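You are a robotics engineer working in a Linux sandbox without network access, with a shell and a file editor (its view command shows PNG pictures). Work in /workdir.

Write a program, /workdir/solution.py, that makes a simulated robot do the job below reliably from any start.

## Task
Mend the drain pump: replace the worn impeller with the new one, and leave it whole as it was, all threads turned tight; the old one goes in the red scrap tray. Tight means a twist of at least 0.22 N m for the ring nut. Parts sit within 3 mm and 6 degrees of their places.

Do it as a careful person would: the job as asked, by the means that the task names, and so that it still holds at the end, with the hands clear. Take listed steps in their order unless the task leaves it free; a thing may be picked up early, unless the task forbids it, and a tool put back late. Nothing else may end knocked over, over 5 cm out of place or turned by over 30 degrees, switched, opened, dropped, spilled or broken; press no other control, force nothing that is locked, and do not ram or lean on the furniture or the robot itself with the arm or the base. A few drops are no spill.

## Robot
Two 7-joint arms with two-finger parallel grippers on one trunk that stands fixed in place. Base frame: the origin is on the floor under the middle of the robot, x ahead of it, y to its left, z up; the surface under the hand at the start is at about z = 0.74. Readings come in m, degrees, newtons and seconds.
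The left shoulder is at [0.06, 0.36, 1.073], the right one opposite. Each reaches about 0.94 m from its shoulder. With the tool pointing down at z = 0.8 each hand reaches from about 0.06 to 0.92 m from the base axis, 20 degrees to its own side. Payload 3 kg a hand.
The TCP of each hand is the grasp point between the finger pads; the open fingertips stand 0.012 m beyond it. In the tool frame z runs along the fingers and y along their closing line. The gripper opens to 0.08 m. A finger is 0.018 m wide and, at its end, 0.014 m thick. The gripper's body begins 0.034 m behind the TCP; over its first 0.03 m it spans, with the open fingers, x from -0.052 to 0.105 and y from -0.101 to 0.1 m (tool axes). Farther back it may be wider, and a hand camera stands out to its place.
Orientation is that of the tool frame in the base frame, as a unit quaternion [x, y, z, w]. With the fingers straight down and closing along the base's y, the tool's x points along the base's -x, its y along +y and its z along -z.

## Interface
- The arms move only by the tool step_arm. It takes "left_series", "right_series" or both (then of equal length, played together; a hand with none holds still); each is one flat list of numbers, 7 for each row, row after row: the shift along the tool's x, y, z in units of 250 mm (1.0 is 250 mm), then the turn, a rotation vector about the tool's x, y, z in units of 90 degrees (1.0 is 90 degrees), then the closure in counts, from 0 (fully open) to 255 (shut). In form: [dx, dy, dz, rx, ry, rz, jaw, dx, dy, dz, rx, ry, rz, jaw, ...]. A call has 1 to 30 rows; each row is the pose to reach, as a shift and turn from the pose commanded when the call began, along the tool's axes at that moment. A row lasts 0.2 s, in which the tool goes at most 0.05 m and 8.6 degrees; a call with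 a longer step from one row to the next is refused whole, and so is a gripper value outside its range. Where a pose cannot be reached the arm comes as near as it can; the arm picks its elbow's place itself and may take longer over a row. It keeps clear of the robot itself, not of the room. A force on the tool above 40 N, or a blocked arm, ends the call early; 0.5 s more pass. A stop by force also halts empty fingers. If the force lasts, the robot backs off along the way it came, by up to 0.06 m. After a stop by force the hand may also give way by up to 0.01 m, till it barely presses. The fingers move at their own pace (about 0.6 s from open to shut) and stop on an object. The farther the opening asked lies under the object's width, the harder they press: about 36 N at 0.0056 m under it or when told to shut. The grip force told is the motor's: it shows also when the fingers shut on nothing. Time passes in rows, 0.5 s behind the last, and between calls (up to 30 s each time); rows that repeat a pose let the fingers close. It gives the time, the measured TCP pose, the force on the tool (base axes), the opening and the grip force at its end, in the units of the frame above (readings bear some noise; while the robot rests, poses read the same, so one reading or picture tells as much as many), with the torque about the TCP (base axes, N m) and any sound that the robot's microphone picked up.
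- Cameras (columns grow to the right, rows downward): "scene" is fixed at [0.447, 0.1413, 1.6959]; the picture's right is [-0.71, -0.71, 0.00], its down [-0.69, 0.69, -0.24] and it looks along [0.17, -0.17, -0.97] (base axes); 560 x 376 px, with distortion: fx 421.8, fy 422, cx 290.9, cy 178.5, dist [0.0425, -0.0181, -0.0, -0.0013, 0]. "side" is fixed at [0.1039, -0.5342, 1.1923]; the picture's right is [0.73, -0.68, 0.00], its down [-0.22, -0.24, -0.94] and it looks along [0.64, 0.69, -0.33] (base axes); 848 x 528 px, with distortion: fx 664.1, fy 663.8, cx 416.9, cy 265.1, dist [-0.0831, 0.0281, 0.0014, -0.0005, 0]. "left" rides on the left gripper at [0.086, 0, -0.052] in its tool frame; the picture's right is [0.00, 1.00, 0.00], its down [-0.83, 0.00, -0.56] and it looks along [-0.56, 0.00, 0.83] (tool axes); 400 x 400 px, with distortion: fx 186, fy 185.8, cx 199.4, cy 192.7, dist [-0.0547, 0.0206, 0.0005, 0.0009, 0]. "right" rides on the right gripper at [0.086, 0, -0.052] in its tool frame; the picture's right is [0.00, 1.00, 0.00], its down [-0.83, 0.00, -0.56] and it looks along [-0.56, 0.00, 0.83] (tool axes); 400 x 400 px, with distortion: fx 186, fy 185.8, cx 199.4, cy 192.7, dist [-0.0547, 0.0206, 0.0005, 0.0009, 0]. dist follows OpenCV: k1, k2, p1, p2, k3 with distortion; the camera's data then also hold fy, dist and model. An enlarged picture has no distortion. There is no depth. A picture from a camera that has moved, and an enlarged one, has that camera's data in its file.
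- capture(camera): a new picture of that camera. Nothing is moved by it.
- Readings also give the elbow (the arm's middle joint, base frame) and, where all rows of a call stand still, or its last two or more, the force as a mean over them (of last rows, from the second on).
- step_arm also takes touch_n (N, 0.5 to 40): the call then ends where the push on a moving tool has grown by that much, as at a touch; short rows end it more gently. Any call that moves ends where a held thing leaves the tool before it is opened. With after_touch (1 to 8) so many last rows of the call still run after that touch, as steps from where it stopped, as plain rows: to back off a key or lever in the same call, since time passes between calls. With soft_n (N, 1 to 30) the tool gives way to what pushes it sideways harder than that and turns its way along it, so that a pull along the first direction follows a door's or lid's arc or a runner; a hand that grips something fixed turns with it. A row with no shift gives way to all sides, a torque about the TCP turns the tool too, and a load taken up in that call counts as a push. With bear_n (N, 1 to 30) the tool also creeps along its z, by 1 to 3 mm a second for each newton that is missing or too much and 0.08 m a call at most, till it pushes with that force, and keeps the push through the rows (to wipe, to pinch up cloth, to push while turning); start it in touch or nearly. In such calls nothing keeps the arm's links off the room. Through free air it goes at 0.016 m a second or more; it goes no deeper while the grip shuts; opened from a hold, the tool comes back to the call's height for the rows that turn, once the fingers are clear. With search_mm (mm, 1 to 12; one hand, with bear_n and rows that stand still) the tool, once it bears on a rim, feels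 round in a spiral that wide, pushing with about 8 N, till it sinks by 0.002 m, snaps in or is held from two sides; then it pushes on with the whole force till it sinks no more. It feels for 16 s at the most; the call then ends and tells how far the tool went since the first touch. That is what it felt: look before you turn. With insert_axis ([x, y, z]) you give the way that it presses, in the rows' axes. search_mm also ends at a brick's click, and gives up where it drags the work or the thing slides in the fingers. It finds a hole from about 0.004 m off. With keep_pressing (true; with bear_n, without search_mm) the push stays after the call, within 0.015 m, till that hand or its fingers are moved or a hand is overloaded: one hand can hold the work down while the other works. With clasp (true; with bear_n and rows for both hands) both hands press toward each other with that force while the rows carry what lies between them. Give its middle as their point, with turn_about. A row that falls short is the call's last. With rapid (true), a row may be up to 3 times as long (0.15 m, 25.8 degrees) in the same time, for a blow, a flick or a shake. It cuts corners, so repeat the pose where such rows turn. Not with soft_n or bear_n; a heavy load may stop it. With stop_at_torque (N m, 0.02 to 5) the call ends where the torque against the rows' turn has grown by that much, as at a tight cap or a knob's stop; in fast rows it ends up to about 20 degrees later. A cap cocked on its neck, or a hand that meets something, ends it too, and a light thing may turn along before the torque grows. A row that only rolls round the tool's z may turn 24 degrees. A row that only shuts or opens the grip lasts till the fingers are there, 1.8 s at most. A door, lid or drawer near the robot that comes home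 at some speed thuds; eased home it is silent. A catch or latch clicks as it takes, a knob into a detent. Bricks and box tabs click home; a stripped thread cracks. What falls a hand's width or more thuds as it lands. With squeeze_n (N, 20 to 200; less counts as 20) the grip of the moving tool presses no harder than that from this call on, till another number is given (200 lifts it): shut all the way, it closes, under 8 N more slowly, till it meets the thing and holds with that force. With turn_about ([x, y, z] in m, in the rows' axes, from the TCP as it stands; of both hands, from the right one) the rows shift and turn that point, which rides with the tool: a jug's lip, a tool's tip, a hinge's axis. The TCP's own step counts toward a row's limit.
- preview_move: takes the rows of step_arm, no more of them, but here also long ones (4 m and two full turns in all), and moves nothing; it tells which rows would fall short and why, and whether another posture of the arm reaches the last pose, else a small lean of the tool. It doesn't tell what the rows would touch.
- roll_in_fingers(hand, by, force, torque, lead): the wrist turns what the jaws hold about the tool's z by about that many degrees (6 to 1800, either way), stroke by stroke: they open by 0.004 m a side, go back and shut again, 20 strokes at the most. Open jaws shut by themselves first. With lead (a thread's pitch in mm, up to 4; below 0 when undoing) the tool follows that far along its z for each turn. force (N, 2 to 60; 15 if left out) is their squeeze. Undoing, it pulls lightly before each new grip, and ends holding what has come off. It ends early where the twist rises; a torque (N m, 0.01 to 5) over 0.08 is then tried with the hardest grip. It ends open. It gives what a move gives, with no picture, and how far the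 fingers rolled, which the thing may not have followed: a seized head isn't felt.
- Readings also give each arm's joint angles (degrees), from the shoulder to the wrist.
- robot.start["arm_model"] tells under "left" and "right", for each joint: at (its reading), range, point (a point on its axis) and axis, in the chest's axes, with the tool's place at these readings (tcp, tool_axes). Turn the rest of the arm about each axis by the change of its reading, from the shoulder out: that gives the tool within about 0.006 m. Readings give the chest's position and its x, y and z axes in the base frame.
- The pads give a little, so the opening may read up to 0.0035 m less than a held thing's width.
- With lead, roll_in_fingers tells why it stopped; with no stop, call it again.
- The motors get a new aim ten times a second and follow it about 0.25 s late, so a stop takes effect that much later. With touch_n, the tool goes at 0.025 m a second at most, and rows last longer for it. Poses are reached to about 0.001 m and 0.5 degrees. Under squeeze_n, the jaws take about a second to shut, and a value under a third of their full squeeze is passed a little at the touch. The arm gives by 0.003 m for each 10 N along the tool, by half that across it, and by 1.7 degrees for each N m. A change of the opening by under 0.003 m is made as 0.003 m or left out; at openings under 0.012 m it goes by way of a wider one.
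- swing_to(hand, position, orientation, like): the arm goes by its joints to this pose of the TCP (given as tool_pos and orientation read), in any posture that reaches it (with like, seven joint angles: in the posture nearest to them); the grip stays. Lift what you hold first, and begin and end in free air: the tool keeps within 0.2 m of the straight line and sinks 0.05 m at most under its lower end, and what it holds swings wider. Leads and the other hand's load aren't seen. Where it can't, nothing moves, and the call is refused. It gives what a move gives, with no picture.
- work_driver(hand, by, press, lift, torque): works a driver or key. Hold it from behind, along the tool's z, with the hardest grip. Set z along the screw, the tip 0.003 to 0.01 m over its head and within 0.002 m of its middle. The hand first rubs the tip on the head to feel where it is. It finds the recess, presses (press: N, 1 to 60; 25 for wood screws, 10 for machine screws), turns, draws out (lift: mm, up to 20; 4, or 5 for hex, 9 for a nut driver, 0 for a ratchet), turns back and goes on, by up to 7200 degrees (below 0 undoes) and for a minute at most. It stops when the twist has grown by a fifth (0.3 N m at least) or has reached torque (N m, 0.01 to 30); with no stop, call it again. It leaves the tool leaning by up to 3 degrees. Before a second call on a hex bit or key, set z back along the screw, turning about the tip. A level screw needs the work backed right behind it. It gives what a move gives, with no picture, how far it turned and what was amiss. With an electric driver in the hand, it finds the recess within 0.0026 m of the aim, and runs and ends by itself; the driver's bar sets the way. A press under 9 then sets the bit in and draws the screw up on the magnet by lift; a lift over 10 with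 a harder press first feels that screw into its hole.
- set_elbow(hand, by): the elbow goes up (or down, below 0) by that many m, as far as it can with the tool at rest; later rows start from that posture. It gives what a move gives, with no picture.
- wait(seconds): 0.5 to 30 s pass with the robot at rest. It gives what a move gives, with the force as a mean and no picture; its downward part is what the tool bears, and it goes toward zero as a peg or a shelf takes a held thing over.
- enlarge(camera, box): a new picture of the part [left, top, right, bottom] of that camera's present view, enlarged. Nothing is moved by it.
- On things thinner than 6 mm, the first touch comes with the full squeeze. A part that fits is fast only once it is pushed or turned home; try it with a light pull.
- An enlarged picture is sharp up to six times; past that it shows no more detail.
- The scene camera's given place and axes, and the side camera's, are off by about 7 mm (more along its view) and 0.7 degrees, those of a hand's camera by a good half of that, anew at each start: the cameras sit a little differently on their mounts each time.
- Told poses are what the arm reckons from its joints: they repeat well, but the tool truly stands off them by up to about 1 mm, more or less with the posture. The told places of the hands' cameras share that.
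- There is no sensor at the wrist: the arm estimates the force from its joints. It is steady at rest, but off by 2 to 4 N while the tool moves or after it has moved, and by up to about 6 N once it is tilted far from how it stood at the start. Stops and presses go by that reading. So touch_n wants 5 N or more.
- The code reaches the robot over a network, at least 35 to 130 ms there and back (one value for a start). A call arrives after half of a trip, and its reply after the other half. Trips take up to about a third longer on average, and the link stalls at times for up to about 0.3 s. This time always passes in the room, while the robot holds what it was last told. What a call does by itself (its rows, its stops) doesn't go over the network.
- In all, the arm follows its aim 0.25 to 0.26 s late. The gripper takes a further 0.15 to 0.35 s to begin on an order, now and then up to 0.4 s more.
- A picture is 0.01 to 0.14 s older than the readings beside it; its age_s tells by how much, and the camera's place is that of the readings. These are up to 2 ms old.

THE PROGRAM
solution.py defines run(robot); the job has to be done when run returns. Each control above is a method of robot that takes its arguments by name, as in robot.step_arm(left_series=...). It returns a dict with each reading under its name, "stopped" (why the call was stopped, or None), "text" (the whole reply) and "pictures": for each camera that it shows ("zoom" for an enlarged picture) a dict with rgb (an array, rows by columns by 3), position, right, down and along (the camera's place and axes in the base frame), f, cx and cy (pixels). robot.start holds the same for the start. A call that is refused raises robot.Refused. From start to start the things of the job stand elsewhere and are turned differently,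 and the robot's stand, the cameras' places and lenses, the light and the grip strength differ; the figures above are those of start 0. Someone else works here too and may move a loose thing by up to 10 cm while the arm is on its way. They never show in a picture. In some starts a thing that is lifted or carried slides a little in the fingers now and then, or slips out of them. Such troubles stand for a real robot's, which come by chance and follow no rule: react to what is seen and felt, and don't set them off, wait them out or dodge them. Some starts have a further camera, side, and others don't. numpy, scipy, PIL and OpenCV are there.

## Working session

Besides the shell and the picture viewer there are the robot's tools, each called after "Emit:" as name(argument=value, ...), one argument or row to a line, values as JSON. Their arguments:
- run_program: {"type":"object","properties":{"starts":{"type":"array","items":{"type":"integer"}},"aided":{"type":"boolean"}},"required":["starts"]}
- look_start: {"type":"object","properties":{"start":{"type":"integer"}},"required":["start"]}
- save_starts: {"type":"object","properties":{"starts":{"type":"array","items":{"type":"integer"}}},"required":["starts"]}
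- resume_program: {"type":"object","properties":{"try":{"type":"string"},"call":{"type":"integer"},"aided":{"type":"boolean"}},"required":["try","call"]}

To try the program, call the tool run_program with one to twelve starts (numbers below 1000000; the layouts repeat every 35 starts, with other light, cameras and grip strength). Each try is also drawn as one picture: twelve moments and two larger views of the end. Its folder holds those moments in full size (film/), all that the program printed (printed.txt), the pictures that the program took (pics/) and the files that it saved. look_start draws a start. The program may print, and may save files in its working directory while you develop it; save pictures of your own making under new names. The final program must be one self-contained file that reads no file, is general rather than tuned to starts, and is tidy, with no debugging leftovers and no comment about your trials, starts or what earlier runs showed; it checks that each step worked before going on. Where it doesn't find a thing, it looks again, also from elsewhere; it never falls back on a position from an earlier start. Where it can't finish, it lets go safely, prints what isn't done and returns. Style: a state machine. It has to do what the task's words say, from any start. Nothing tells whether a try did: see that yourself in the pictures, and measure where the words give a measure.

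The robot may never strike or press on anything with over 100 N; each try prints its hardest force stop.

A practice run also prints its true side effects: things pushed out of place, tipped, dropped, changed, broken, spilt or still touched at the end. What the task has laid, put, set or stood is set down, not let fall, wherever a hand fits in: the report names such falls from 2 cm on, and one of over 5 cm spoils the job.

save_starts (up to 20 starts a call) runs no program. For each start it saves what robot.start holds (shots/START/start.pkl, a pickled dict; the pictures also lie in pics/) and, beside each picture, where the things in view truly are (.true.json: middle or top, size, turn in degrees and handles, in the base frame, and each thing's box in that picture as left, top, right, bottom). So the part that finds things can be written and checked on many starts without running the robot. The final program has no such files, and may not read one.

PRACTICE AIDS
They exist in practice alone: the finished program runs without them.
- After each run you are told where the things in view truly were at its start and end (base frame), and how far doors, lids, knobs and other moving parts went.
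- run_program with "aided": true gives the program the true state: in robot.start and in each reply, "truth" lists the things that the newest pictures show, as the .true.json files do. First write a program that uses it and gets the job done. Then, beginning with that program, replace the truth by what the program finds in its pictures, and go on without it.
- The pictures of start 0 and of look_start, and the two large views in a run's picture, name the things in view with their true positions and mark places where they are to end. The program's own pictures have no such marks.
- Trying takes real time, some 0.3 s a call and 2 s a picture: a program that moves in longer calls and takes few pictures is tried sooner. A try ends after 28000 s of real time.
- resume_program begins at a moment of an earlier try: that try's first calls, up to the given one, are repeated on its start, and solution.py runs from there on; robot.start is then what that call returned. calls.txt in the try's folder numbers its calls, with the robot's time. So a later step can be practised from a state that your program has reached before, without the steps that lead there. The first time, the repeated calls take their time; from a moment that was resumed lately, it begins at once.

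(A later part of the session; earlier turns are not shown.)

```bash
cd /workdir && cat src/10_head.py src/20_geom.py src/30_shape.py src/35_parts.py src/40_see.py
```

```text
"""Mend the drain pump: swap the worn impeller for the new one and close the pump tight.

The overhead camera finds the board and what lies on it.  A hand camera, calibrated on the
pump, places each part by fitting its edges: on the board, in the fingers and on the pump.
A state machine takes the pump apart, builds it up again and checks every step.

Lengths are in metres and angles in degrees; only the tables of shapes are in millimetres.
"""
import itertools
from collections import Counter, namedtuple
from functools import cached_property, lru_cache

import cv2
import numpy as np
from scipy import ndimage
from scipy.spatial.distance import cdist
from scipy.spatial.transform import Rotation

MM = 0.001
UP = np.array([0.0, 0.0, 1.0])


class Trouble(Exception):
    """A step did not work; the text tells what was seen or felt."""


# ---------------------------------------------------------------- geometry

def turn(vector):
    """Rotation matrix of a rotation vector."""
    return cv2.Rodrigues(np.radians(np.asarray(vector, float)))[0]


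def turn_vector(matrix):
    return Rotation.from_matrix(matrix).as_rotvec(degrees=True)


def unit(vectors):
    return vectors / (np.linalg.norm(vectors, axis=-1, keepdims=True) + 1e-12)


def heading(degrees):
    return np.array([np.cos(np.radians(degrees)), np.sin(np.radians(degrees)), 0.0])


def bearing(vector):
    return np.degrees(np.arctan2(vector[1], vector[0]))


def wrap(angle, period=360.0):
    return (angle + period / 2) % period - period / 2


def at_height(point, z):
    return np.array([point[0], point[1], z])


def flat_distance(a, b):
    return float(np.hypot(a[0] - b[0], a[1] - b[1]))


class Pose:
    """A rigid placement: origin p and axes R."""

    def __init__(self, p, R=None):
        self.p = np.array(p, float)
        self.R = np.eye(3) if R is None else np.array(R, float)

    def __matmul__(self, other):
        return Pose(self.p + self.R @ other.p, self.R @ other.R)

    def inverse(self):
        return Pose(-self.R.T @ self.p, self.R.T)

    def to_world(self, points):
        return np.asarray(points) @ self.R.T + self.p

    def to_local(self, points):
        return (np.asarray(points) - self.p) @ self.R

    def shifted(self, shift):
        return Pose(self.p + shift, self.R)

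    def raised(self, height):
        return self.shifted(height * UP)

    def turned(self, vector, pivot):
        rotation = turn(vector)
        return Pose(pivot + rotation @ (self.p - pivot), rotation @ self.R)

    def gap(self, other):
        """Distance and angle to another pose."""
        return np.linalg.norm(other.p - self.p), np.linalg.norm(turn_vector(self.R.T @ other.R))

    @property
    def tilt(self):
        return np.degrees(np.arccos(np.clip(self.R[2, 2], -1, 1)))

    @property
    def yaw(self):
        return bearing(self.R[:, 0])


def upright(point, yaw=0.0):
    return Pose(point, turn([0, 0, yaw]))


# ---------------------------------------------------------------- shapes

class Shape:
    """A turned part: its section (radius, height), its sharp rings and outer walls, and any boxes on it."""

    CELL = 0.2 * MM

    def __init__(self, section, rings, walls, boxes=()):
        section = np.array(section, float) * MM
        self.rings = np.array(rings, float) * MM
        self.walls = np.array(walls, float) * MM
        self.boxes = np.array(boxes, float).reshape(-1, 2, 3) * MM
        self.radius, self.bottom, self.top = section[:, 0].max(), section[:, 1].min(), section[:, 1].max()
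        self.middle = (self.bottom + self.top) / 2 * UP
        self.size = np.hypot(self.radius, (self.top - self.bottom) / 2)
        self.hull = np.array([radius * heading(angle) + z * UP for radius, z in cv2.convexHull(
            section.astype(np.float32))[:, 0] for angle in range(0, 360, 15)])
        self.core = np.array([radius * heading(angle) + z * UP for radius, z in 0.8 * section + 0.2 * section.mean(0)
                              for angle in range(0, 360, 20)])
        cells = np.round((section - [0, self.bottom]) / self.CELL).astype(np.int32) + [0, 2]
        cells[section[:, 0] == 0, 0] = -5
        filled = np.zeros((cells[:, 1].max() + 3, cells[:, 0].max() + 3), np.uint8)
        self.filled = cv2.erode(cv2.fillPoly(filled, [cells], 1), np.ones((5, 5), np.uint8)) > 0

    def contains(self, points):
        column = (np.hypot(points[..., 0], points[..., 1]) / self.CELL + 0.5).astype(int)
        row = ((points[..., 2] - self.bottom) / self.CELL + 2.5).astype(int)
        inside = self.filled[row.clip(0, self.filled.shape[0] - 1), column.clip(0, self.filled.shape[1] - 1)]
        for low, high in self.boxes:
            inside = inside | ((points > low + 0.3 * MM) & (points < high - 0.3 * MM)).all(-1)
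        return inside

    def edges(self, eye, spacing):
        """Points and tangents of the edges that an eye may see, all in the part's own axes."""
        points, tangents, lines = [], [], []
        for radius, z in self.rings:
            angle = np.linspace(0, 2 * np.pi, max(8, int(2 * np.pi * radius / spacing)), endpoint=False)
            cos, sin = np.cos(angle), np.sin(angle)
            points.append(np.stack([radius * cos, radius * sin, np.full_like(cos, z)], 1))
            tangents.append(np.stack([-sin, cos, 0 * cos], 1))
        for radius, low, high in self.walls:
            graze = radius / max(np.hypot(eye[0], eye[1]), 1e-6)
            for side in (-1, 1) if graze < 1 else ():
                out = radius * heading(bearing(eye) + side * np.degrees(np.arccos(graze)))
                lines.append((out + low * UP, out + high * UP))
        for box in self.boxes:
            corners = np.array(list(itertools.product(*box.T)))
            lines += [(corners[i], corners[i | bit]) for bit in (1, 2, 4) for i in range(8) if not i & bit]
        for a, b in lines:
            count = int(np.linalg.norm(b - a) / spacing)
            if count > 2:
                points.append(a + (b - a) * ((np.arange(count) + 0.5) / count)[:, None])
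                tangents.append(np.tile(unit(b - a), (count, 1)))
        return np.concatenate(points), np.concatenate(tangents)

    def resting(self, axes, point):
        """The pose with these axes in which the shape lies on the level of a point, its middle over it."""
        lowest = (self.hull @ axes[2]).min()
        return Pose(at_height(point - axes @ self.middle, point[2] - lowest), axes)


class Stack:
    """Shapes on a common axis, each at its height, seen as one."""

    middle, size = 5 * MM * UP, 42 * MM

    def __init__(self, layers):
        self.layers = layers

    def contains(self, points):
        return np.any([shape.contains(points - z * UP) for shape, z in self.layers], 0)

    def edges(self, eye, spacing):
        found = [(*shape.edges(eye - z * UP, spacing), z) for shape, z in self.layers]
        return np.concatenate([points + z * UP for points, _, z in found]), np.concatenate([f[1] for f in found])


class Fingers:
    """The two fingers at a given opening, in the tool's axes, as something that hides edges."""

    def __init__(self, width):
        self.half = width / 2

    def contains(self, points):
        out = np.abs(points[..., 1]) - self.half
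        bulge = np.clip(-points[..., 2] - 0.007, 0, 0.016)
        return (np.abs(points[..., 0]) < 0.011) & (points[..., 2] < 0.013) & (out > -0.0005) & (out < 0.016 + bulge)


# ---------------------------------------------------------------- the parts

TABLE_Z = 0.74
BOARD_THICKNESS, BOARD_SIZE = 0.014, np.array([0.26, 0.6])
TRAY_FLOOR, TRAY_RIM, TRAY_SIZE = 0.004, 0.03, np.array([0.1, 0.12])
PUMP_HEIGHT = 0.066                 # the housing's rim over the board; heights on the pump count from that rim
PITCH, THREAD = 2.5 * MM, 7.5 * MM  # the ring nut's rise in one turn, and from tight to free
# The cleats, the motor and the outlet: middle along the outlet, half width, half length, top.
PUMP_BLOCKS = ((0, 0.037, 0.057, -0.057), (-0.0105, 0.024, 0.0355, -0.027), (0.032, 0.011, 0.032, -0.01))

HOUSING = Shape(
    section=[(0, -25), (29, -25), (29, -12), (28.4, -11.2), (25.5, -11.2), (25.5, -1), (24.5, 0), (22, 0),
             (22, -21), (0, -21)],
    rings=[(29, -24.4), (28.4, -11.2), (24.5, 0), (22, 0)],
    walls=[(29, -24, -12)])
RING = Shape(
    section=[(26.4, 0), (29.2, 0), (29.2, 14.2), (28.6, 15), (17.8, 15), (17.8, 11.8), (26.4, 11.8)],
    rings=[(29.2, 0), (26.4, 0), (28.6, 15.1), (26.4, 15.1), (17.8, 14.9), (17.8, 11.8)],
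    walls=[(29.2, 1, 14)])
SPOUTED_LID = Shape(
    section=[(11, 0), (21.5, 0), (21.5, 6), (25, 6), (25, 10), (14, 10), (14, 33), (15, 33.2), (14, 39.2),
             (13, 40.1), (11, 40.1)],
    rings=[(21.5, 0), (25, 6), (25, 10), (14, 10), (15, 33.2), (14, 39.2), (13, 40.1), (11, 40.1)],
    walls=[(14, 10, 33)])
IMPELLER = Shape(
    section=[(0, 0), (19, 0), (19, 2), (6, 2), (6, 15), (7, 15), (7, 30.7), (5.7, 32), (0, 32)],
    rings=[(19, 0), (19, 2), (7, 15), (7, 30.7), (5.7, 32)],
    walls=[(7, 15, 30.7)],
    boxes=[((-6.2, -6.2, 2), (6.2, 6.2, 15)), ((6.2, -1, 2), (18, 1, 12)), ((-18, -1, 2), (-6.2, 1, 12)),
           ((-1, 6.2, 2), (1, 18, 12)), ((-1, -18, 2), (1, -6.2, 12))])

# seat: height of its foot on the pump; hold: height over its foot at which the pads take it;
# depth: how far beyond the TCP they do so; width: the grip's reading on it; opening: of the jaws on the way to it;
# lying: its tilts at rest other than upright; looks: a test of shade, warmth and redness relative to the board's wood.
Part = namedtuple("Part", "name shape seat hold depth width opening lying looks")
NUT = Part("ring nut", RING, -0.0078, 0.008, 0.008, 0.058, 0.08, (90, 180),
           lambda shade, warmth, redness: warmth < -0.75)
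COVER = Part("cover", SPOUTED_LID, -0.006, 0.028, 0.0, 0.0273, 0.055, (111,),
             lambda shade, warmth, redness: (shade < -0.65) & (-0.75 < warmth) & (warmth < -0.12))
WORN = Part("worn impeller", IMPELLER, -0.02, 0.027, 0.007, 0.013, 0.036, (113,),
            lambda shade, warmth, redness: (shade < -0.2) & (redness > 0.1))
NEW = WORN._replace(name="new impeller",
                    looks=lambda shade, warmth, redness: (shade > -0.9) & (-0.6 < warmth) & (warmth < -0.12))

# ---------------------------------------------------------------- pictures and edge fitting

class View:
    """A picture with its camera; mount is the camera's true place relative to its told one."""

    RAY = np.geomspace(0.6 * MM, 0.09, 52)

    def __init__(self, picture, mount=None):
        self.rgb = picture["rgb"]
        axes = np.stack([picture["right"], picture["down"], picture["along"]], 1)
        self.told = Pose(picture["position"], Rotation.from_matrix(axes).as_matrix())
        self.camera = self.told @ mount if mount else self.told
        self.f, self.centre = picture["f"], np.array([picture["cx"], picture["cy"]])
        self.dist = np.array(picture.get("dist", np.zeros(5)), float)
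        self.blockers = []

    def project(self, points, camera=None):
        local = (camera or self.camera).to_local(points)
        xy = local[..., :2] / np.maximum(local[..., 2:], 0.005)
        r2 = np.minimum((xy ** 2).sum(-1, keepdims=True), 4.0)
        return self.centre + self.f * xy * (1 + self.dist[0] * r2 + self.dist[1] * r2 ** 2)

    def on_level(self, pixel, z):
        """Where the ray through a pixel meets the height z."""
        ray = self.camera.R @ np.append((np.asarray(pixel) - self.centre) / self.f, 1)
        return self.camera.p + ray * (z - self.camera.p[2]) / ray[2]

    def scale(self, point):
        """Pixels to the metre at a point."""
        return self.f / max(self.camera.to_local(point)[2], 0.02)

    def shows(self, pixels, margin=3):
        return ((pixels >= margin) & (pixels < np.array(self.rgb.shape[1::-1]) - margin)).all(-1)

    def sees(self, points, bodies=()):
        """Which points are in the picture and hidden neither by the blockers nor by these bodies."""
        rays = points[:, None] + unit(self.camera.p - points)[:, None] * self.RAY[:, None]
        seen = self.shows(self.project(points))
        for body, place in [*bodies, *self.blockers]:
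            seen[seen] = ~body.contains(place.to_local(rays[seen])).any(1)
        return seen

    def sample(self, image, pixels):
        pixels = np.asarray(pixels, np.float32)
        return cv2.remap(image, pixels[..., 0], pixels[..., 1], cv2.INTER_LINEAR, borderMode=cv2.BORDER_REPLICATE)

    @cached_property
    def tones(self):
        """Shade, warmth and redness: the logarithms of brightness, of red over blue and of red over green."""
        red, green, blue = cv2.split(np.log(cv2.GaussianBlur(self.rgb.astype(np.float32), (0, 0), 1.0) + 8))
        return cv2.merge([(red + green + blue) / 3, red - blue, red - green])

    @cached_property
    def gradient(self):
        """Slopes of the tones, to the right and downward."""
        return [cv2.Sobel(self.tones, cv2.CV_32F, dx, 1 - dx, scale=1 / 8) for dx in (1, 0)]

    def strength(self, right, down, normal):
        """From 0 to 1, how much slopes look like an edge with this normal; and the slope across that edge."""
        across = np.linalg.norm(right * normal[..., :1] + down * normal[..., 1:], axis=-1)
        along = np.linalg.norm(down * normal[..., :1] - right * normal[..., 1:], axis=-1)
        straight = np.clip(1 - 3 * (along / (across + 1e-6)) ** 2, 0, 1)
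        return straight * across ** 2 / (across ** 2 + 0.025 ** 2), across


EDGE_ERROR = 0.07 * MM  # what is left of the errors of one picture's edges, all taken together

Edges = namedtuple("Edges", "points pixels normals")
Fit = namedtuple("Fit", "pose match mount")


def visible_edges(view, shape, pose, spacing=1.0 * MM):
    """The shape's edges that are in the picture and hidden neither by itself nor by the view's blockers."""
    points, tangents = shape.edges(pose.to_local(view.camera.p), spacing)
    world = pose.to_world(points)
    pixels, seen = view.project(world), view.sees(world, [(shape, pose)])
    direction = unit(view.project(world + 0.1 * MM * tangents @ pose.R.T) - pixels)
    return Edges(points[seen], pixels[seen], direction[seen][:, ::-1] * [1, -1])


def edge_peaks(view, edges, reach):
    """Along each edge point's normal: the offsets in pixels, and the strengths, of the picture's edges."""
    steps = np.arange(-reach - 1, reach + 2.0)
    tangents = edges.normals[:, ::-1] * [-1, 1]
    line = edges.pixels[:, None] + steps[:, None] * edges.normals[:, None]
    right, down = (np.mean([view.sample(g, line + k * tangents[:, None]) for k in (-2, 0, 2)], 0) for g in view.gradient)
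    strength, slope = view.strength(right, down, edges.normals[:, None])
    before, here, after = slope[:, :-2], slope[:, 1:-1], slope[:, 2:]
    peak = (here > before) & (here >= after)
    offset = steps[1:-1] + peak * 0.5 * (before - after) / np.minimum(before - 2 * here + after, -1e-9)
    return offset, strength[:, 1:-1] * peak


def match_of(view, shape, pose):
    """From 0 to 1, how well the picture bears out the shape's edges; those that coincide in it count once."""
    edges = visible_edges(view, shape, pose)
    if len(edges.points) < 20:
        return 0.0
    offset, strength = edge_peaks(view, edges, 4)
    slack = max(1.0, 0.35 * MM * view.scale(pose.p))
    crowding = np.exp(-0.5 * (cdist(edges.pixels, edges.pixels) / (2 * slack)) ** 2).sum(1)
    return float(np.average((strength * np.exp(-0.5 * (offset / slack) ** 2)).max(1), weights=1 / crowding))


def edge_maps(view, blur):
    """For twelve directions of the normal, how near each pixel is to an edge of that direction."""
    right, down = view.gradient
    grid = np.stack(np.meshgrid(*(np.arange(n, dtype=np.float32) for n in view.rgb.shape[1::-1])), -1)
    maps = []
    for k in range(12):
        normal = heading(15 * k)[:2].astype(np.float32)
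        strength, slope = view.strength(right, down, normal)
        peak = (slope > view.sample(slope, grid - normal)) & (slope >= view.sample(slope, grid + normal))
        spread = cv2.GaussianBlur((strength * peak).astype(np.float32), (0, 0), blur)
        maps.append(np.minimum(spread * blur * 2.5, 1))
    return maps


def search(view, shape, guesses, reach):
    """Slide each guessed pose over its level, as far as reach, to its best place; the likeliest first."""
    scale = view.scale(guesses[len(guesses) // 2].p)
    blur = max(1.2, 0.7 * MM * scale)
    stride = max(1, int(0.8 * blur))
    span = int(reach * scale / stride) + 1
    maps = [np.pad(each[::stride, ::stride], span + 1)[1:, 1:] for each in edge_maps(view, blur)]
    found = []
    for guess in guesses:
        edges = visible_edges(view, shape, guess, 2 * MM)
        if len(edges.points) < 15:
            continue
        sectors = np.round(np.degrees(np.arctan2(edges.normals[:, 1], edges.normals[:, 0])) / 15).astype(int) % 12
        _, apart = np.unique(edges.pixels // (2 * blur) @ [1, 1000], return_index=True)
        votes = np.zeros((2 * span + 1,) * 2, np.float32)
        for (u, v), sector in zip(np.round(edges.pixels[apart] / stride).astype(int), sectors[apart]):
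            votes += maps[sector][v:v + 2 * span + 1, u:u + 2 * span + 1]
        row, column = np.unravel_index(votes.argmax(), votes.shape)
        middle = guess.to_world(shape.middle)
        moved = view.on_level(view.project(middle) + stride * np.array([column - span, row - span]), middle[2])
        found.append((votes.max() / (len(apart) + 15), guess.shifted(moved - middle)))
    return [pose for _, pose in sorted(found, key=lambda each: -each[0])]


def refine(views, shape, pose, freedom, frame=None, mount=None, mount_freedom=(0,) * 6, start=1.5 * MM):
    """Pull the shape's edges onto those of the pictures.

    freedom tells how far the part may shift along and turn about the axes of frame (0: not at all);
    mount_freedom does so for the camera on its mount.
    """
    frame = frame or Pose(pose.p)
    spread = np.array([*freedom, *mount_freedom], float)
    free = np.flatnonzero(spread)

    def placed(x):
        full = np.zeros(12)
        full[free] = x * spread[free]
        part = frame @ Pose(full[:3], turn(full[3:6])) @ frame.inverse() @ pose
        return part, mount and mount @ Pose(full[6:9], turn(full[9:]))

    def offsets(x, sets):
        part, moved = placed(x)
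        return np.concatenate([
            ((view.project(part.to_world(e.points), moved and view.told @ moved) - e.pixels) * e.normals).sum(1)
            for view, e in sets])

    x = np.zeros(len(free))
    for window in np.geomspace(start, 0.3 * MM, 4):
        part, moved = placed(x)
        for view in views if moved else ():
            view.camera = view.told @ moved
        sets = [(view, visible_edges(view, shape, part)) for view in views]
        sets = [(view, edges) for view, edges in sets if len(edges.points) >= 20]
        if not sets:
            return Fit(pose, 0.0, mount)
        scale = np.mean([view.scale(part.p) for view, _ in sets])
        width = max(1.0, window * scale)
        where, strength = map(np.concatenate, zip(*(edge_peaks(view, e, int(3 * width)) for view, e in sets)))
        jacobian = np.stack([offsets(x + 1e-3 * step, sets) / 1e-3 for step in np.eye(len(x))], 1)
        change = np.zeros(len(x))
        for _ in range(8):
            pull = strength * np.exp(-0.5 * ((where - (jacobian @ change)[:, None]) / width) ** 2)
            total = pull.sum(1)
            aim = (pull * where).sum(1) / (total + 1e-9)
            weights = total / (total + 0.3)
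            weighted = jacobian.T * weights * len(sets) / (weights.sum() + 1e-9) / (EDGE_ERROR * scale) ** 2
            change = np.linalg.solve(weighted @ jacobian + np.eye(len(x)), weighted @ aim - x)
        x = x + change
    part, moved = placed(x)
    for view in views if moved else ():
        view.camera = view.told @ moved
    return Fit(part, float(np.mean([match_of(view, shape, part) for view in views])), moved)


def fits(view, shape, guesses, reach, freedom, axes=None, count=3, start=1.5 * MM):
    """Search about the guesses and refine the likeliest placements."""
    return [refine([view], shape, pose, freedom, Pose(pose.to_world(shape.middle), axes), start=start)
            for pose in search(view, shape, guesses, reach)[:count]]


def best_fit(view, shape, guesses, *terms):
    return max(fits(view, shape, guesses, *terms), key=lambda fit: fit.match, default=Fit(guesses[0], 0.0, None))


def calibrate(views, shape, guess):
    """From views all round a shape: its pose, and the true place of the hand camera on its mount."""
    places = [best_fit(view, shape, [guess], 0.025, (3 * MM,) * 3 + (0,) * 3).pose.p for view in views]
    equations = [np.hstack([np.eye(3), -view.told.R]) for view in views] + [[[0, 0, 0.5, 0, 0, 0]]]
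    targets = np.concatenate(places + [[0.5 * guess.p[2]]])
    first = np.linalg.lstsq(np.concatenate(equations), targets, rcond=None)[0]
    return refine(views, shape, Pose(first[:3], guess.R), (3 * MM, 3 * MM, 1 * MM, 0, 0, 0),
                  mount=Pose(first[3:]), mount_freedom=(3 * MM,) * 3 + (0.4,) * 3)


def level_map(view, centre, half, cell):
    """The points of a square grid on the level of centre, their tones, and which of them the view sees."""
    steps = np.arange(-half, half + cell / 2, cell)
    points = centre + np.stack(np.meshgrid(steps, steps, [0.0], indexing="ij"), -1)[:, :, 0]
    pixels = view.project(points)
    seen = view.sees(points.reshape(-1, 3)).reshape(points.shape[:2]) if view.blockers else view.shows(pixels)
    return points, view.sample(view.tones, pixels), seen


def is_wood(tones):
    return (tones[..., 1] > 0.09) & (tones[..., 2] < 0.22)


def is_red(tones):
    return tones[..., 2] > 0.27


def find_rectangle(view, test, size, centre, half, cell):
    """The rectangle of a size that best covers the tones which pass a test, and the share of it that does so."""
    points, tones, seen = level_map(view, centre, half, cell)
    votes = np.where(test(tones), 1, -1).astype(np.float32) * seen
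    middle = (len(votes) - 1) / 2
    window = (int(size[1] / cell) | 1, int(size[0] / cell) | 1)
    best = (-np.inf, None)
    for yaw in np.arange(-90, 90, 1.5):
        turned = cv2.warpAffine(votes, cv2.getRotationMatrix2D((middle, middle), -yaw, 1), votes.shape)
        cover = cv2.GaussianBlur(cv2.blur(turned, window, borderType=cv2.BORDER_CONSTANT), (0, 0), 1.5)
        if cover.max() > best[0]:
            offset = (np.array(np.unravel_index(cover.argmax(), cover.shape)) - middle) * cell
            best = (cover.max(), upright(centre, yaw) @ Pose([*offset, 0]))
    return best[1], best[0]
```

```bash
cd /workdir && cat src/50_arm.py src/55_bench.py
```

```text
# ---------------------------------------------------------------- the arms

DOWN = np.diag([-1.0, 1.0, -1.0])
FULL_OPENING = 0.08


def tool_axes(yaw, lean=0.0):
    """Fingers down, the hand camera on the side away from yaw; lean raises the camera's side."""
    return turn([0, 0, yaw]) @ turn([0, lean, 0]) @ DOWN


def tilt_and_yaw(axes):
    """Split the tool's axes into a level rotation vector and a turn about the vertical."""
    tilt = unit(np.array([axes[1, 2], -axes[0, 2], 0])) * np.degrees(np.arccos(np.clip(-axes[2, 2], -1, 1)))
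    return tilt, bearing(-turn(-tilt) @ axes[:, 0])


@lru_cache(maxsize=None)
def hand_points(opening):
    """Points that fill the fingers, the gripper's body, its camera and the wrist, in the tool's axes."""
    half = opening / 2 / MM
    boxes = [((-21, -102, -110), (21, 102, -34)), ((-53, -18, -82), (-28, 18, -38)), ((70, -14, -78), (106, 14, -36)),
             ((21, -8, -105), (70, 8, -70)), ((-42, -42, -200), (42, 42, -118))]
    for side in (-1, 1):
        boxes += [((-9.5, side * half, -10), (9.5, side * (half + 14), 12)),
                  ((-9.5, side * half, -34), (9.5, side * (half + 26), -20))]
    grids = [itertools.product(*(np.linspace(a, b, 2 + int(abs(b - a) / step)) for a, b, step in zip(*box, (13, 13, 30))))
             for box in boxes]
    return np.array([point for grid in grids for point in grid]) * MM


class Arm:
    """One arm: its readings, its reach, its moves and what it holds."""

    STRETCH = 0.713  # from the shoulder to the wrist's pivot, at most
    TWIST = 144      # the wrist's roll to either side of its middle, at most

    def __init__(self, robot, side):
        self.robot, self.side = robot, side
        sign = 1 if side == "left" else -1
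        self.shoulder = np.array(robot.start["chest position"]) + [0.06, 0.36 * sign, 0]
        self.home = Pose(self.shoulder + [0.32, 0.09 * sign, -0.02], DOWN)
        self.mid_twist = -46 * sign
        self.opening = FULL_OPENING
        self.part = self.grasp = None  # the held part, and its pose in the tool's axes
        self.mount = None
        self.missed = []               # poses of which it fell short
        self.note(robot.start)
        self.lens = robot.start["pictures"][side]
        self.camera_place = self.pose.inverse() @ View(self.lens).told

    def note(self, reply):
        self.pose = Pose(reply[self.side + "_tool_pos"], Rotation.from_quat(reply[self.side + "_orientation"]).as_matrix())
        self.width = reply[self.side + "_grip_width"]
        self.torque = np.array(reply[self.side + "_ft_torque"])

    def holds(self):
        return bool(self.part) and self.width > 0.6 * self.part.width

    def azimuth(self, point):
        return bearing(point - self.shoulder)

    def twist(self, pose):
        """The hand's yaw from the arm's own direction, counted on as far as the wrist rolls."""
        return self.mid_twist + wrap(tilt_and_yaw(pose.R)[1] - self.azimuth(pose.p) - self.mid_twist)

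    def stretch(self, pose):
        wrist = pose.p - 0.207 * pose.R[:, 2] - self.shoulder
        along = wrist @ pose.R[:, 2]
        return np.hypot(along, np.sqrt(wrist @ wrist - along ** 2) - 0.088)

    def reaches(self, pose):
        return (self.stretch(pose) < self.STRETCH and abs(self.twist(pose) - self.mid_twist) < self.TWIST
                and not any(np.less(pose.gap(other), (0.06, 20)).all() for other in self.missed))

    def path(self, start, goal, step=0.04):
        """Poses in a straight line, turning the way that the wrist allows."""
        tilts = [tilt_and_yaw(pose.R)[0] for pose in (start, goal)]
        yaws = [self.azimuth(pose.p) + self.twist(pose) for pose in (start, goal)]
        angle = np.hypot(yaws[1] - yaws[0], np.linalg.norm(tilts[1] - tilts[0]))
        count = int(max(np.linalg.norm(goal.p - start.p) / step, angle / 8)) + 1
        return [Pose(point, turn(tilt) @ tool_axes(yaw)) for point, tilt, yaw in zip(
            *(np.linspace(*ends, count + 1)[1:] for ends in ((start.p, goal.p), tilts, yaws)))]

    def play(self, poses, may_stop=False, **options):
        """Run through the poses and tell whether that was stopped early."""
        jaw = 255 * (1 - self.opening / FULL_OPENING)
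        for first in range(0, len(poses), 30):
            rows = [self.pose.inverse() @ pose for pose in poses[first:first + 30]]
            series = [float(value) for row in rows for value in (*row.p / 0.25, *turn_vector(row.R) / 90, jaw)]
            reply = self.robot.step_arm(**{self.side + "_series": series}, **options)
            self.note(reply)
            if self.part and not self.holds():
                raise Trouble(f"the {self.part.name} has left the fingers")
            if reply["stopped"] and not may_stop:
                raise Trouble(f"the {self.side} arm {reply['stopped']}")
            if reply["stopped"]:
                return True
        return False

    def move(self, *goals):
        """Go through free air by way of the goals, and come to rest closely on the last."""
        self.play([pose for start, goal in zip((self.pose, *goals), goals) for pose in self.path(start, goal)])
        distance, angle = self.pose.gap(goals[-1])
        if distance > 0.008 or angle > 4:
            self.missed += [goals[-1]] if goals[-1].tilt < 160 else []
            raise Trouble(f"the {self.side} arm fell short by {distance / MM:.0f} mm and {angle:.0f} degrees")
        if distance > 0.3 * MM or angle > 0.4:
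            self.play([goals[-1]])

    def go_home(self):
        """Go up and to the side, out of the overhead camera's view; by the joints if no straight way does it."""
        try:
            self.move(Pose(at_height(self.pose.p, max(self.pose.p[2], 0.96)), self.pose.R), self.home)
        except Trouble:
            self.note(self.robot.swing_to(hand=self.side, position=self.home.p.tolist(), orientation=[0.0, 1.0, 0.0, 0.0],
                                          like=list(self.robot.start[self.side + "_joint angles"])))

    def feel_to(self, goal, force, step):
        """Go toward the goal and tell how much is left.  A touch well short of it counts once it is felt again."""
        left = np.inf
        while self.play(self.path(self.pose, goal, step), may_stop=True, touch_n=force):
            left, before = self.pose.gap(goal)[0], left
            if left < 3 * MM or before - left < 2.5 * MM:
                break
        return self.pose.gap(goal)[0]

    def rise(self, height):
        self.play(self.path(self.pose, self.pose.raised(height), 0.01))

    def grip(self, part, pose, squeeze=200):
        self.opening = 0.0
        self.play([self.pose] * 2, squeeze_n=squeeze)
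        if abs(self.width - part.width) > 3 * MM:
            raise Trouble(f"the grip on the {part.name} reads {self.width / MM:.1f} mm")
        self.part, self.grasp = part, self.pose.inverse() @ pose
        self.grasp.p[1] -= self.grasp.to_world(part.hold * UP)[1]

    def open(self, opening=FULL_OPENING):
        self.part = self.grasp = None
        if opening != self.opening:
            self.opening = opening
            self.play([self.pose])

    def outline(self):
        """Points of the hand and of what it holds, in the tool's axes."""
        points = hand_points(self.part.width if self.part else self.opening)
        return np.concatenate([points, self.grasp.to_world(self.part.shape.hull)]) if self.part else points


# ---------------------------------------------------------------- the bench, and grips that fit on it

PUMP, TRAY, BOARD, ASKEW = "on the pump", "in the tray", "on the board", "askew"
HOVER = 0.05    # height from which a hand looks at a part before it takes it
MARGIN = 0.006  # room that a hand needs beside things; over them a quarter of it will do
LEANS = (0, -4, 4, -8, 8, -12, 12, -15, 15, -18, 18, -21, 21, -24, 27, 34, 42, 50)
OFF_CENTRE = np.array([(0, 0, 0), (0, 0, -2), (4, 0, 0), (-4, 0, 0), (4, 0, -2), (-4, 0, -2)]) * MM
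RIGHTING = (0, -15, 15, -30, 30, -40, 40)  # tilts from which a part that is let go comes to stand

Move = namedtuple("Move", "cost arm tool pose")


class Bench:
    """What is known of where things are."""

    def __init__(self, board, pump, tray):
        self.board, self.pump, self.tray = board, pump, tray
        self.places = {part: pump.raised(part.seat) for part in (WORN, COVER, NUT)}
        self.sites = dict.fromkeys(self.places, PUMP)
        self.blocked = []

    def shift(self, offset):
        self.board, self.pump, self.tray = (pose.shifted(offset) for pose in (self.board, self.pump, self.tray))
        self.places = {part: pose.shifted(offset) for part, pose in self.places.items()}

    def record(self, part, pose, site=None):
        """Note a part's pose; without a site, the part is loose and its pose tells the site."""
        middle, lowest = pose.to_world(part.shape.middle), pose.to_world(part.shape.hull)[:, 2].min()
        if not site and (lowest > self.level(middle) + 0.005 or min(abs(pose.tilt - t) for t in (0, *part.lying)) > 6):
            site = ASKEW
        self.places[part], self.sites[part] = pose, site or (TRAY if self.in_tray(middle) else BOARD)

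    def forget(self, part):
        self.places.pop(part, None)
        self.sites.pop(part, None)

    def stack(self, without=None):
        """The outside of the pump as it stands."""
        return Stack([(HOUSING, 0)] + [(part.shape, self.places[part].p[2] - self.pump.p[2]) for part in (COVER, NUT)
                                       if part != without and self.sites.get(part) == PUMP])

    @staticmethod
    def beyond(points, pose, half_x, half_y, rounding=0.0):
        """Level distance of points from a rectangle with rounded corners; below 0 inside it."""
        over = np.abs(pose.to_local(points)[..., :2]) - [half_x, half_y]
        return np.linalg.norm(np.maximum(over, 0), axis=-1) + np.minimum(over.max(-1), 0) - rounding

    def in_tray(self, points):
        return self.beyond(points, self.tray, *TRAY_SIZE / 2) < 0

    def on_board(self, points):
        return self.beyond(points, self.board, *BOARD_SIZE / 2) < 0

    def level(self, point):
        """The height of the tray's floor, the board or the table under a point."""
        return self.board.p[2] + TRAY_FLOOR * self.in_tray(point) - BOARD_THICKNESS * (not self.on_board(point))

    def fixtures(self, points):
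        """For the pump's body and the tray's wall: the points' level distances from it, and its top."""
        for middle, half_x, half_y, top in PUMP_BLOCKS:
            yield self.beyond(points, self.pump @ Pose((0, middle, 0)), half_x, half_y), self.pump.p[2] + top
        yield self.beyond(points, self.pump, 0, 0, HOUSING.radius), self.pump.p[2]
        yield np.abs(self.beyond(points, self.tray, *TRAY_SIZE / 2)) - 0.003, self.board.p[2] + TRAY_RIM

    def standing(self, points, without):
        """The same for the fixtures and for all parts but one."""
        yield from self.fixtures(points)
        for part, pose in self.places.items():
            covered = part.shape is IMPELLER and self.sites[part] == self.sites.get(COVER) == PUMP
            if part != without and not covered:
                hull, middle = pose.to_world(part.shape.hull), pose.to_world(part.shape.middle)
                radius = np.linalg.norm((hull - middle)[:, :2], axis=1).max()
                yield self.beyond(points, Pose(middle), 0, 0, radius), hull[:, 2].max()

    def top_near(self, point, distance, without):
        """The height of the tallest thing within a level distance of a point."""
        return max([self.level(point)] + [top for beside, top in self.standing(point, without) if beside < distance])

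    def admits(self, part, pose):
        """Whether a part can be in a pose: round the pump's axis, or else inside nothing and over the ground."""
        core, middle = pose.to_world(part.shape.core), pose.to_world(part.shape.middle)
        if flat_distance(middle, self.pump.p) < 0.015:
            return middle[2] > self.pump.p[2] + part.seat + part.shape.middle[2] - 0.005
        inside = np.any([(beside < -0.002) & (core[:, 2] < top - 0.002) for beside, top in self.standing(core, part)], 0)
        return inside.mean() < 0.12 and core[:, 2].min() > self.level(middle) - 0.006

    def clearance(self, points, without=None):
        """How far the points keep from everything, and from the room behind the board."""
        height = points[:, 2] + 0.75 * MARGIN
        blocks = [*self.standing(points, without),
                  (self.beyond(points, self.board, *BOARD_SIZE / 2), self.board.p[2]),
                  (-1.0, self.board.p[2] - BOARD_THICKNESS)]
        local = self.board.to_local(points)
        behind = (BOARD_SIZE[0] / 2 + 0.025 - local[:, 0]) * 0.87 + local[:, 2] * 0.5
        return min(behind.min(), *(np.maximum(beside, height - top).min() for beside, top in blocks))

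    def spots(self, part, site, near, next_arm):
        """Points on which a part may be set down, each with a cost."""
        if site == TRAY:
            offsets = itertools.product((-0.018, 0, 0.018), (-0.028, 0, 0.028))
            return [(20 * np.hypot(x, y), at_height(self.tray.to_world((x, y, 0)), self.level(self.tray.p)))
                    for x, y in offsets]
        grid = itertools.product(np.arange(-0.09, 0.06, 0.015), np.arange(-0.24, 0.25, 0.02), [0])
        points = self.board.to_world(list(grid))
        room = np.min([beside for beside, _ in self.standing(points, part)]
                      + [self.beyond(points, self.tray, *TRAY_SIZE / 2)]
                      + [self.beyond(points, Pose(spot), 0, 0, 0.02) for spot in self.blocked], 0) - part.shape.radius
        costs = 10 * np.linalg.norm((points - near)[:, :2], axis=1) + 40 * np.maximum(0.04 - room, 0)
        costs += 60 * np.maximum(np.linalg.norm((points - next_arm.shoulder)[:, :2], axis=1) - 0.75, 0)
        ranked = []
        for k in np.argsort(costs):
            if room[k] > 0.018 and len(ranked) < 12 and all(flat_distance(points[k], p) > 0.028 for _, p in ranked):
                ranked.append((costs[k], points[k]))
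        return ranked


class Planner:
    """Chooses an arm, a grip and a place with which a part can be both taken and set down."""

    def __init__(self, bench, arms, main):
        self.bench, self.arms, self.main = bench, arms, main

    def cheapest(self, arm, part, options, margin):
        """Of (cost, tool, part's pose), the best that the arm reaches and in which the hand touches nothing."""
        best, present = None, arm.twist(arm.pose)
        for cost, tool, pose in sorted(options, key=lambda option: option[0]):
            if best and cost > best.cost:
                break
            if not (arm.reaches(tool) and arm.reaches(tool.raised(HOVER))):
                continue
            twist = arm.twist(tool)
            cost += 0.004 * abs(twist - present) + 0.002 * abs(twist) + 40 * max(arm.stretch(tool) - 0.7, 0)
            if not best or cost < best.cost:
                room = self.bench.clearance(tool.to_world(hand_points(part.opening)), part)
                cost += 400 * max(0.012 - room, 0)
                if room > margin and (not best or cost < best.cost):
                    best = Move(cost, arm, tool, pose)
        return best

    def pick(self, arm, part, lean, off_centre):
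        """The best way for an arm to take a part across its axis, with the tool leaning so far."""
        pose, options = self.bench.places[part], []
        for yaw in range(0, 360, 4):
            axes = tool_axes(yaw, lean)
            skew = abs(axes[:, 1] @ pose.R[:, 2])
            if skew < 0.07:
                point = pose.to_world(part.hold * UP) + axes @ (off_centre - part.depth * UP)
                options.append((20 * skew, Pose(point, axes), pose))
        return self.cheapest(arm, part, options, 0.8 * MARGIN)

    def put(self, arm, part, grasp, site, near):
        """The best way for an arm to set down a part that it holds so."""
        if site == PUMP:
            seat = self.bench.pump.raised(THREAD + part.seat if part == NUT else part.seat)
            poses = [(0, seat @ upright((0, 0, 0), yaw)) for yaw in range(0, 360, 90 if part.shape is IMPELLER else 5)]
        else:
            poses = self.rests(part, grasp, site, near)
        hand = grasp.inverse()
        options = [(cost, pose @ hand, pose) for cost, pose in poses]
        options = [(cost + 0.08 * (180 - tool.tilt), tool, pose) for cost, tool, pose in options
                   if site != PUMP or tool.tilt > 168]
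        return self.cheapest(arm, part, options, (0.45 if site == PUMP else 0.7) * MARGIN)

    def rests(self, part, grasp, site, near):
        """Poses, with costs, in which a held part may be let go: to stand, or to lie handier for the next grip."""
        goal = self.bench.tray.p if part == WORN else self.bench.pump.p
        next_arm = min(self.arms, key=lambda arm: flat_distance(arm.shoulder, goal)) if part == WORN else self.main
        spots = self.bench.spots(part, site, near, next_arm)
        across = unit(grasp.R[1] * [1, 1, 0])
        for tilt in (*RIGHTING, *(side * (lying + 6) for lying in part.lying for side in (-1, 1))):
            tilted = turn(tilt * across)
            if (tilted @ grasp.R[2])[2] > -0.45:
                continue
            for yaw in range(0, 360, 15):
                rest = part.shape.resting(turn([0, 0, yaw]) @ tilted, np.zeros(3))
                away = abs(wrap(bearing(-rest.R[:, 2]) - next_arm.azimuth(near)))
                penalty = 0.05 * abs(tilt) if tilt in RIGHTING else 0.12 * abs(tilt) + 0.02 * away
                yield from ((cost + penalty, rest.shifted(spot)) for cost, spot in spots)

    def plan(self, part, site):
        """The pick from which the part gets to the site with the least effort, or None."""
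        grips = [(0.08 * abs(lean) + 300 * np.linalg.norm(off_centre) + 2 * (arm is not self.main), arm, lean, off_centre)
                 for arm in self.arms for lean in LEANS for off_centre in OFF_CENTRE]
        best, least, enough = None, np.inf, np.inf
        for cost, arm, lean, off_centre in sorted(grips, key=lambda grip: grip[0]):
            pick = cost < enough and self.pick(arm, part, lean, off_centre)
            if not pick or cost + pick.cost > enough:
                continue
            put = self.put(arm, part, pick.tool.inverse() @ pick.pose, site, pick.pose.p)
            if put and cost + pick.cost + put.cost < least and (site != PUMP or put.tool.tilt > 171):
                best, least = pick, cost + pick.cost + put.cost
                enough = cost + pick.cost + max(put.cost - 2, 0)
        return best
```

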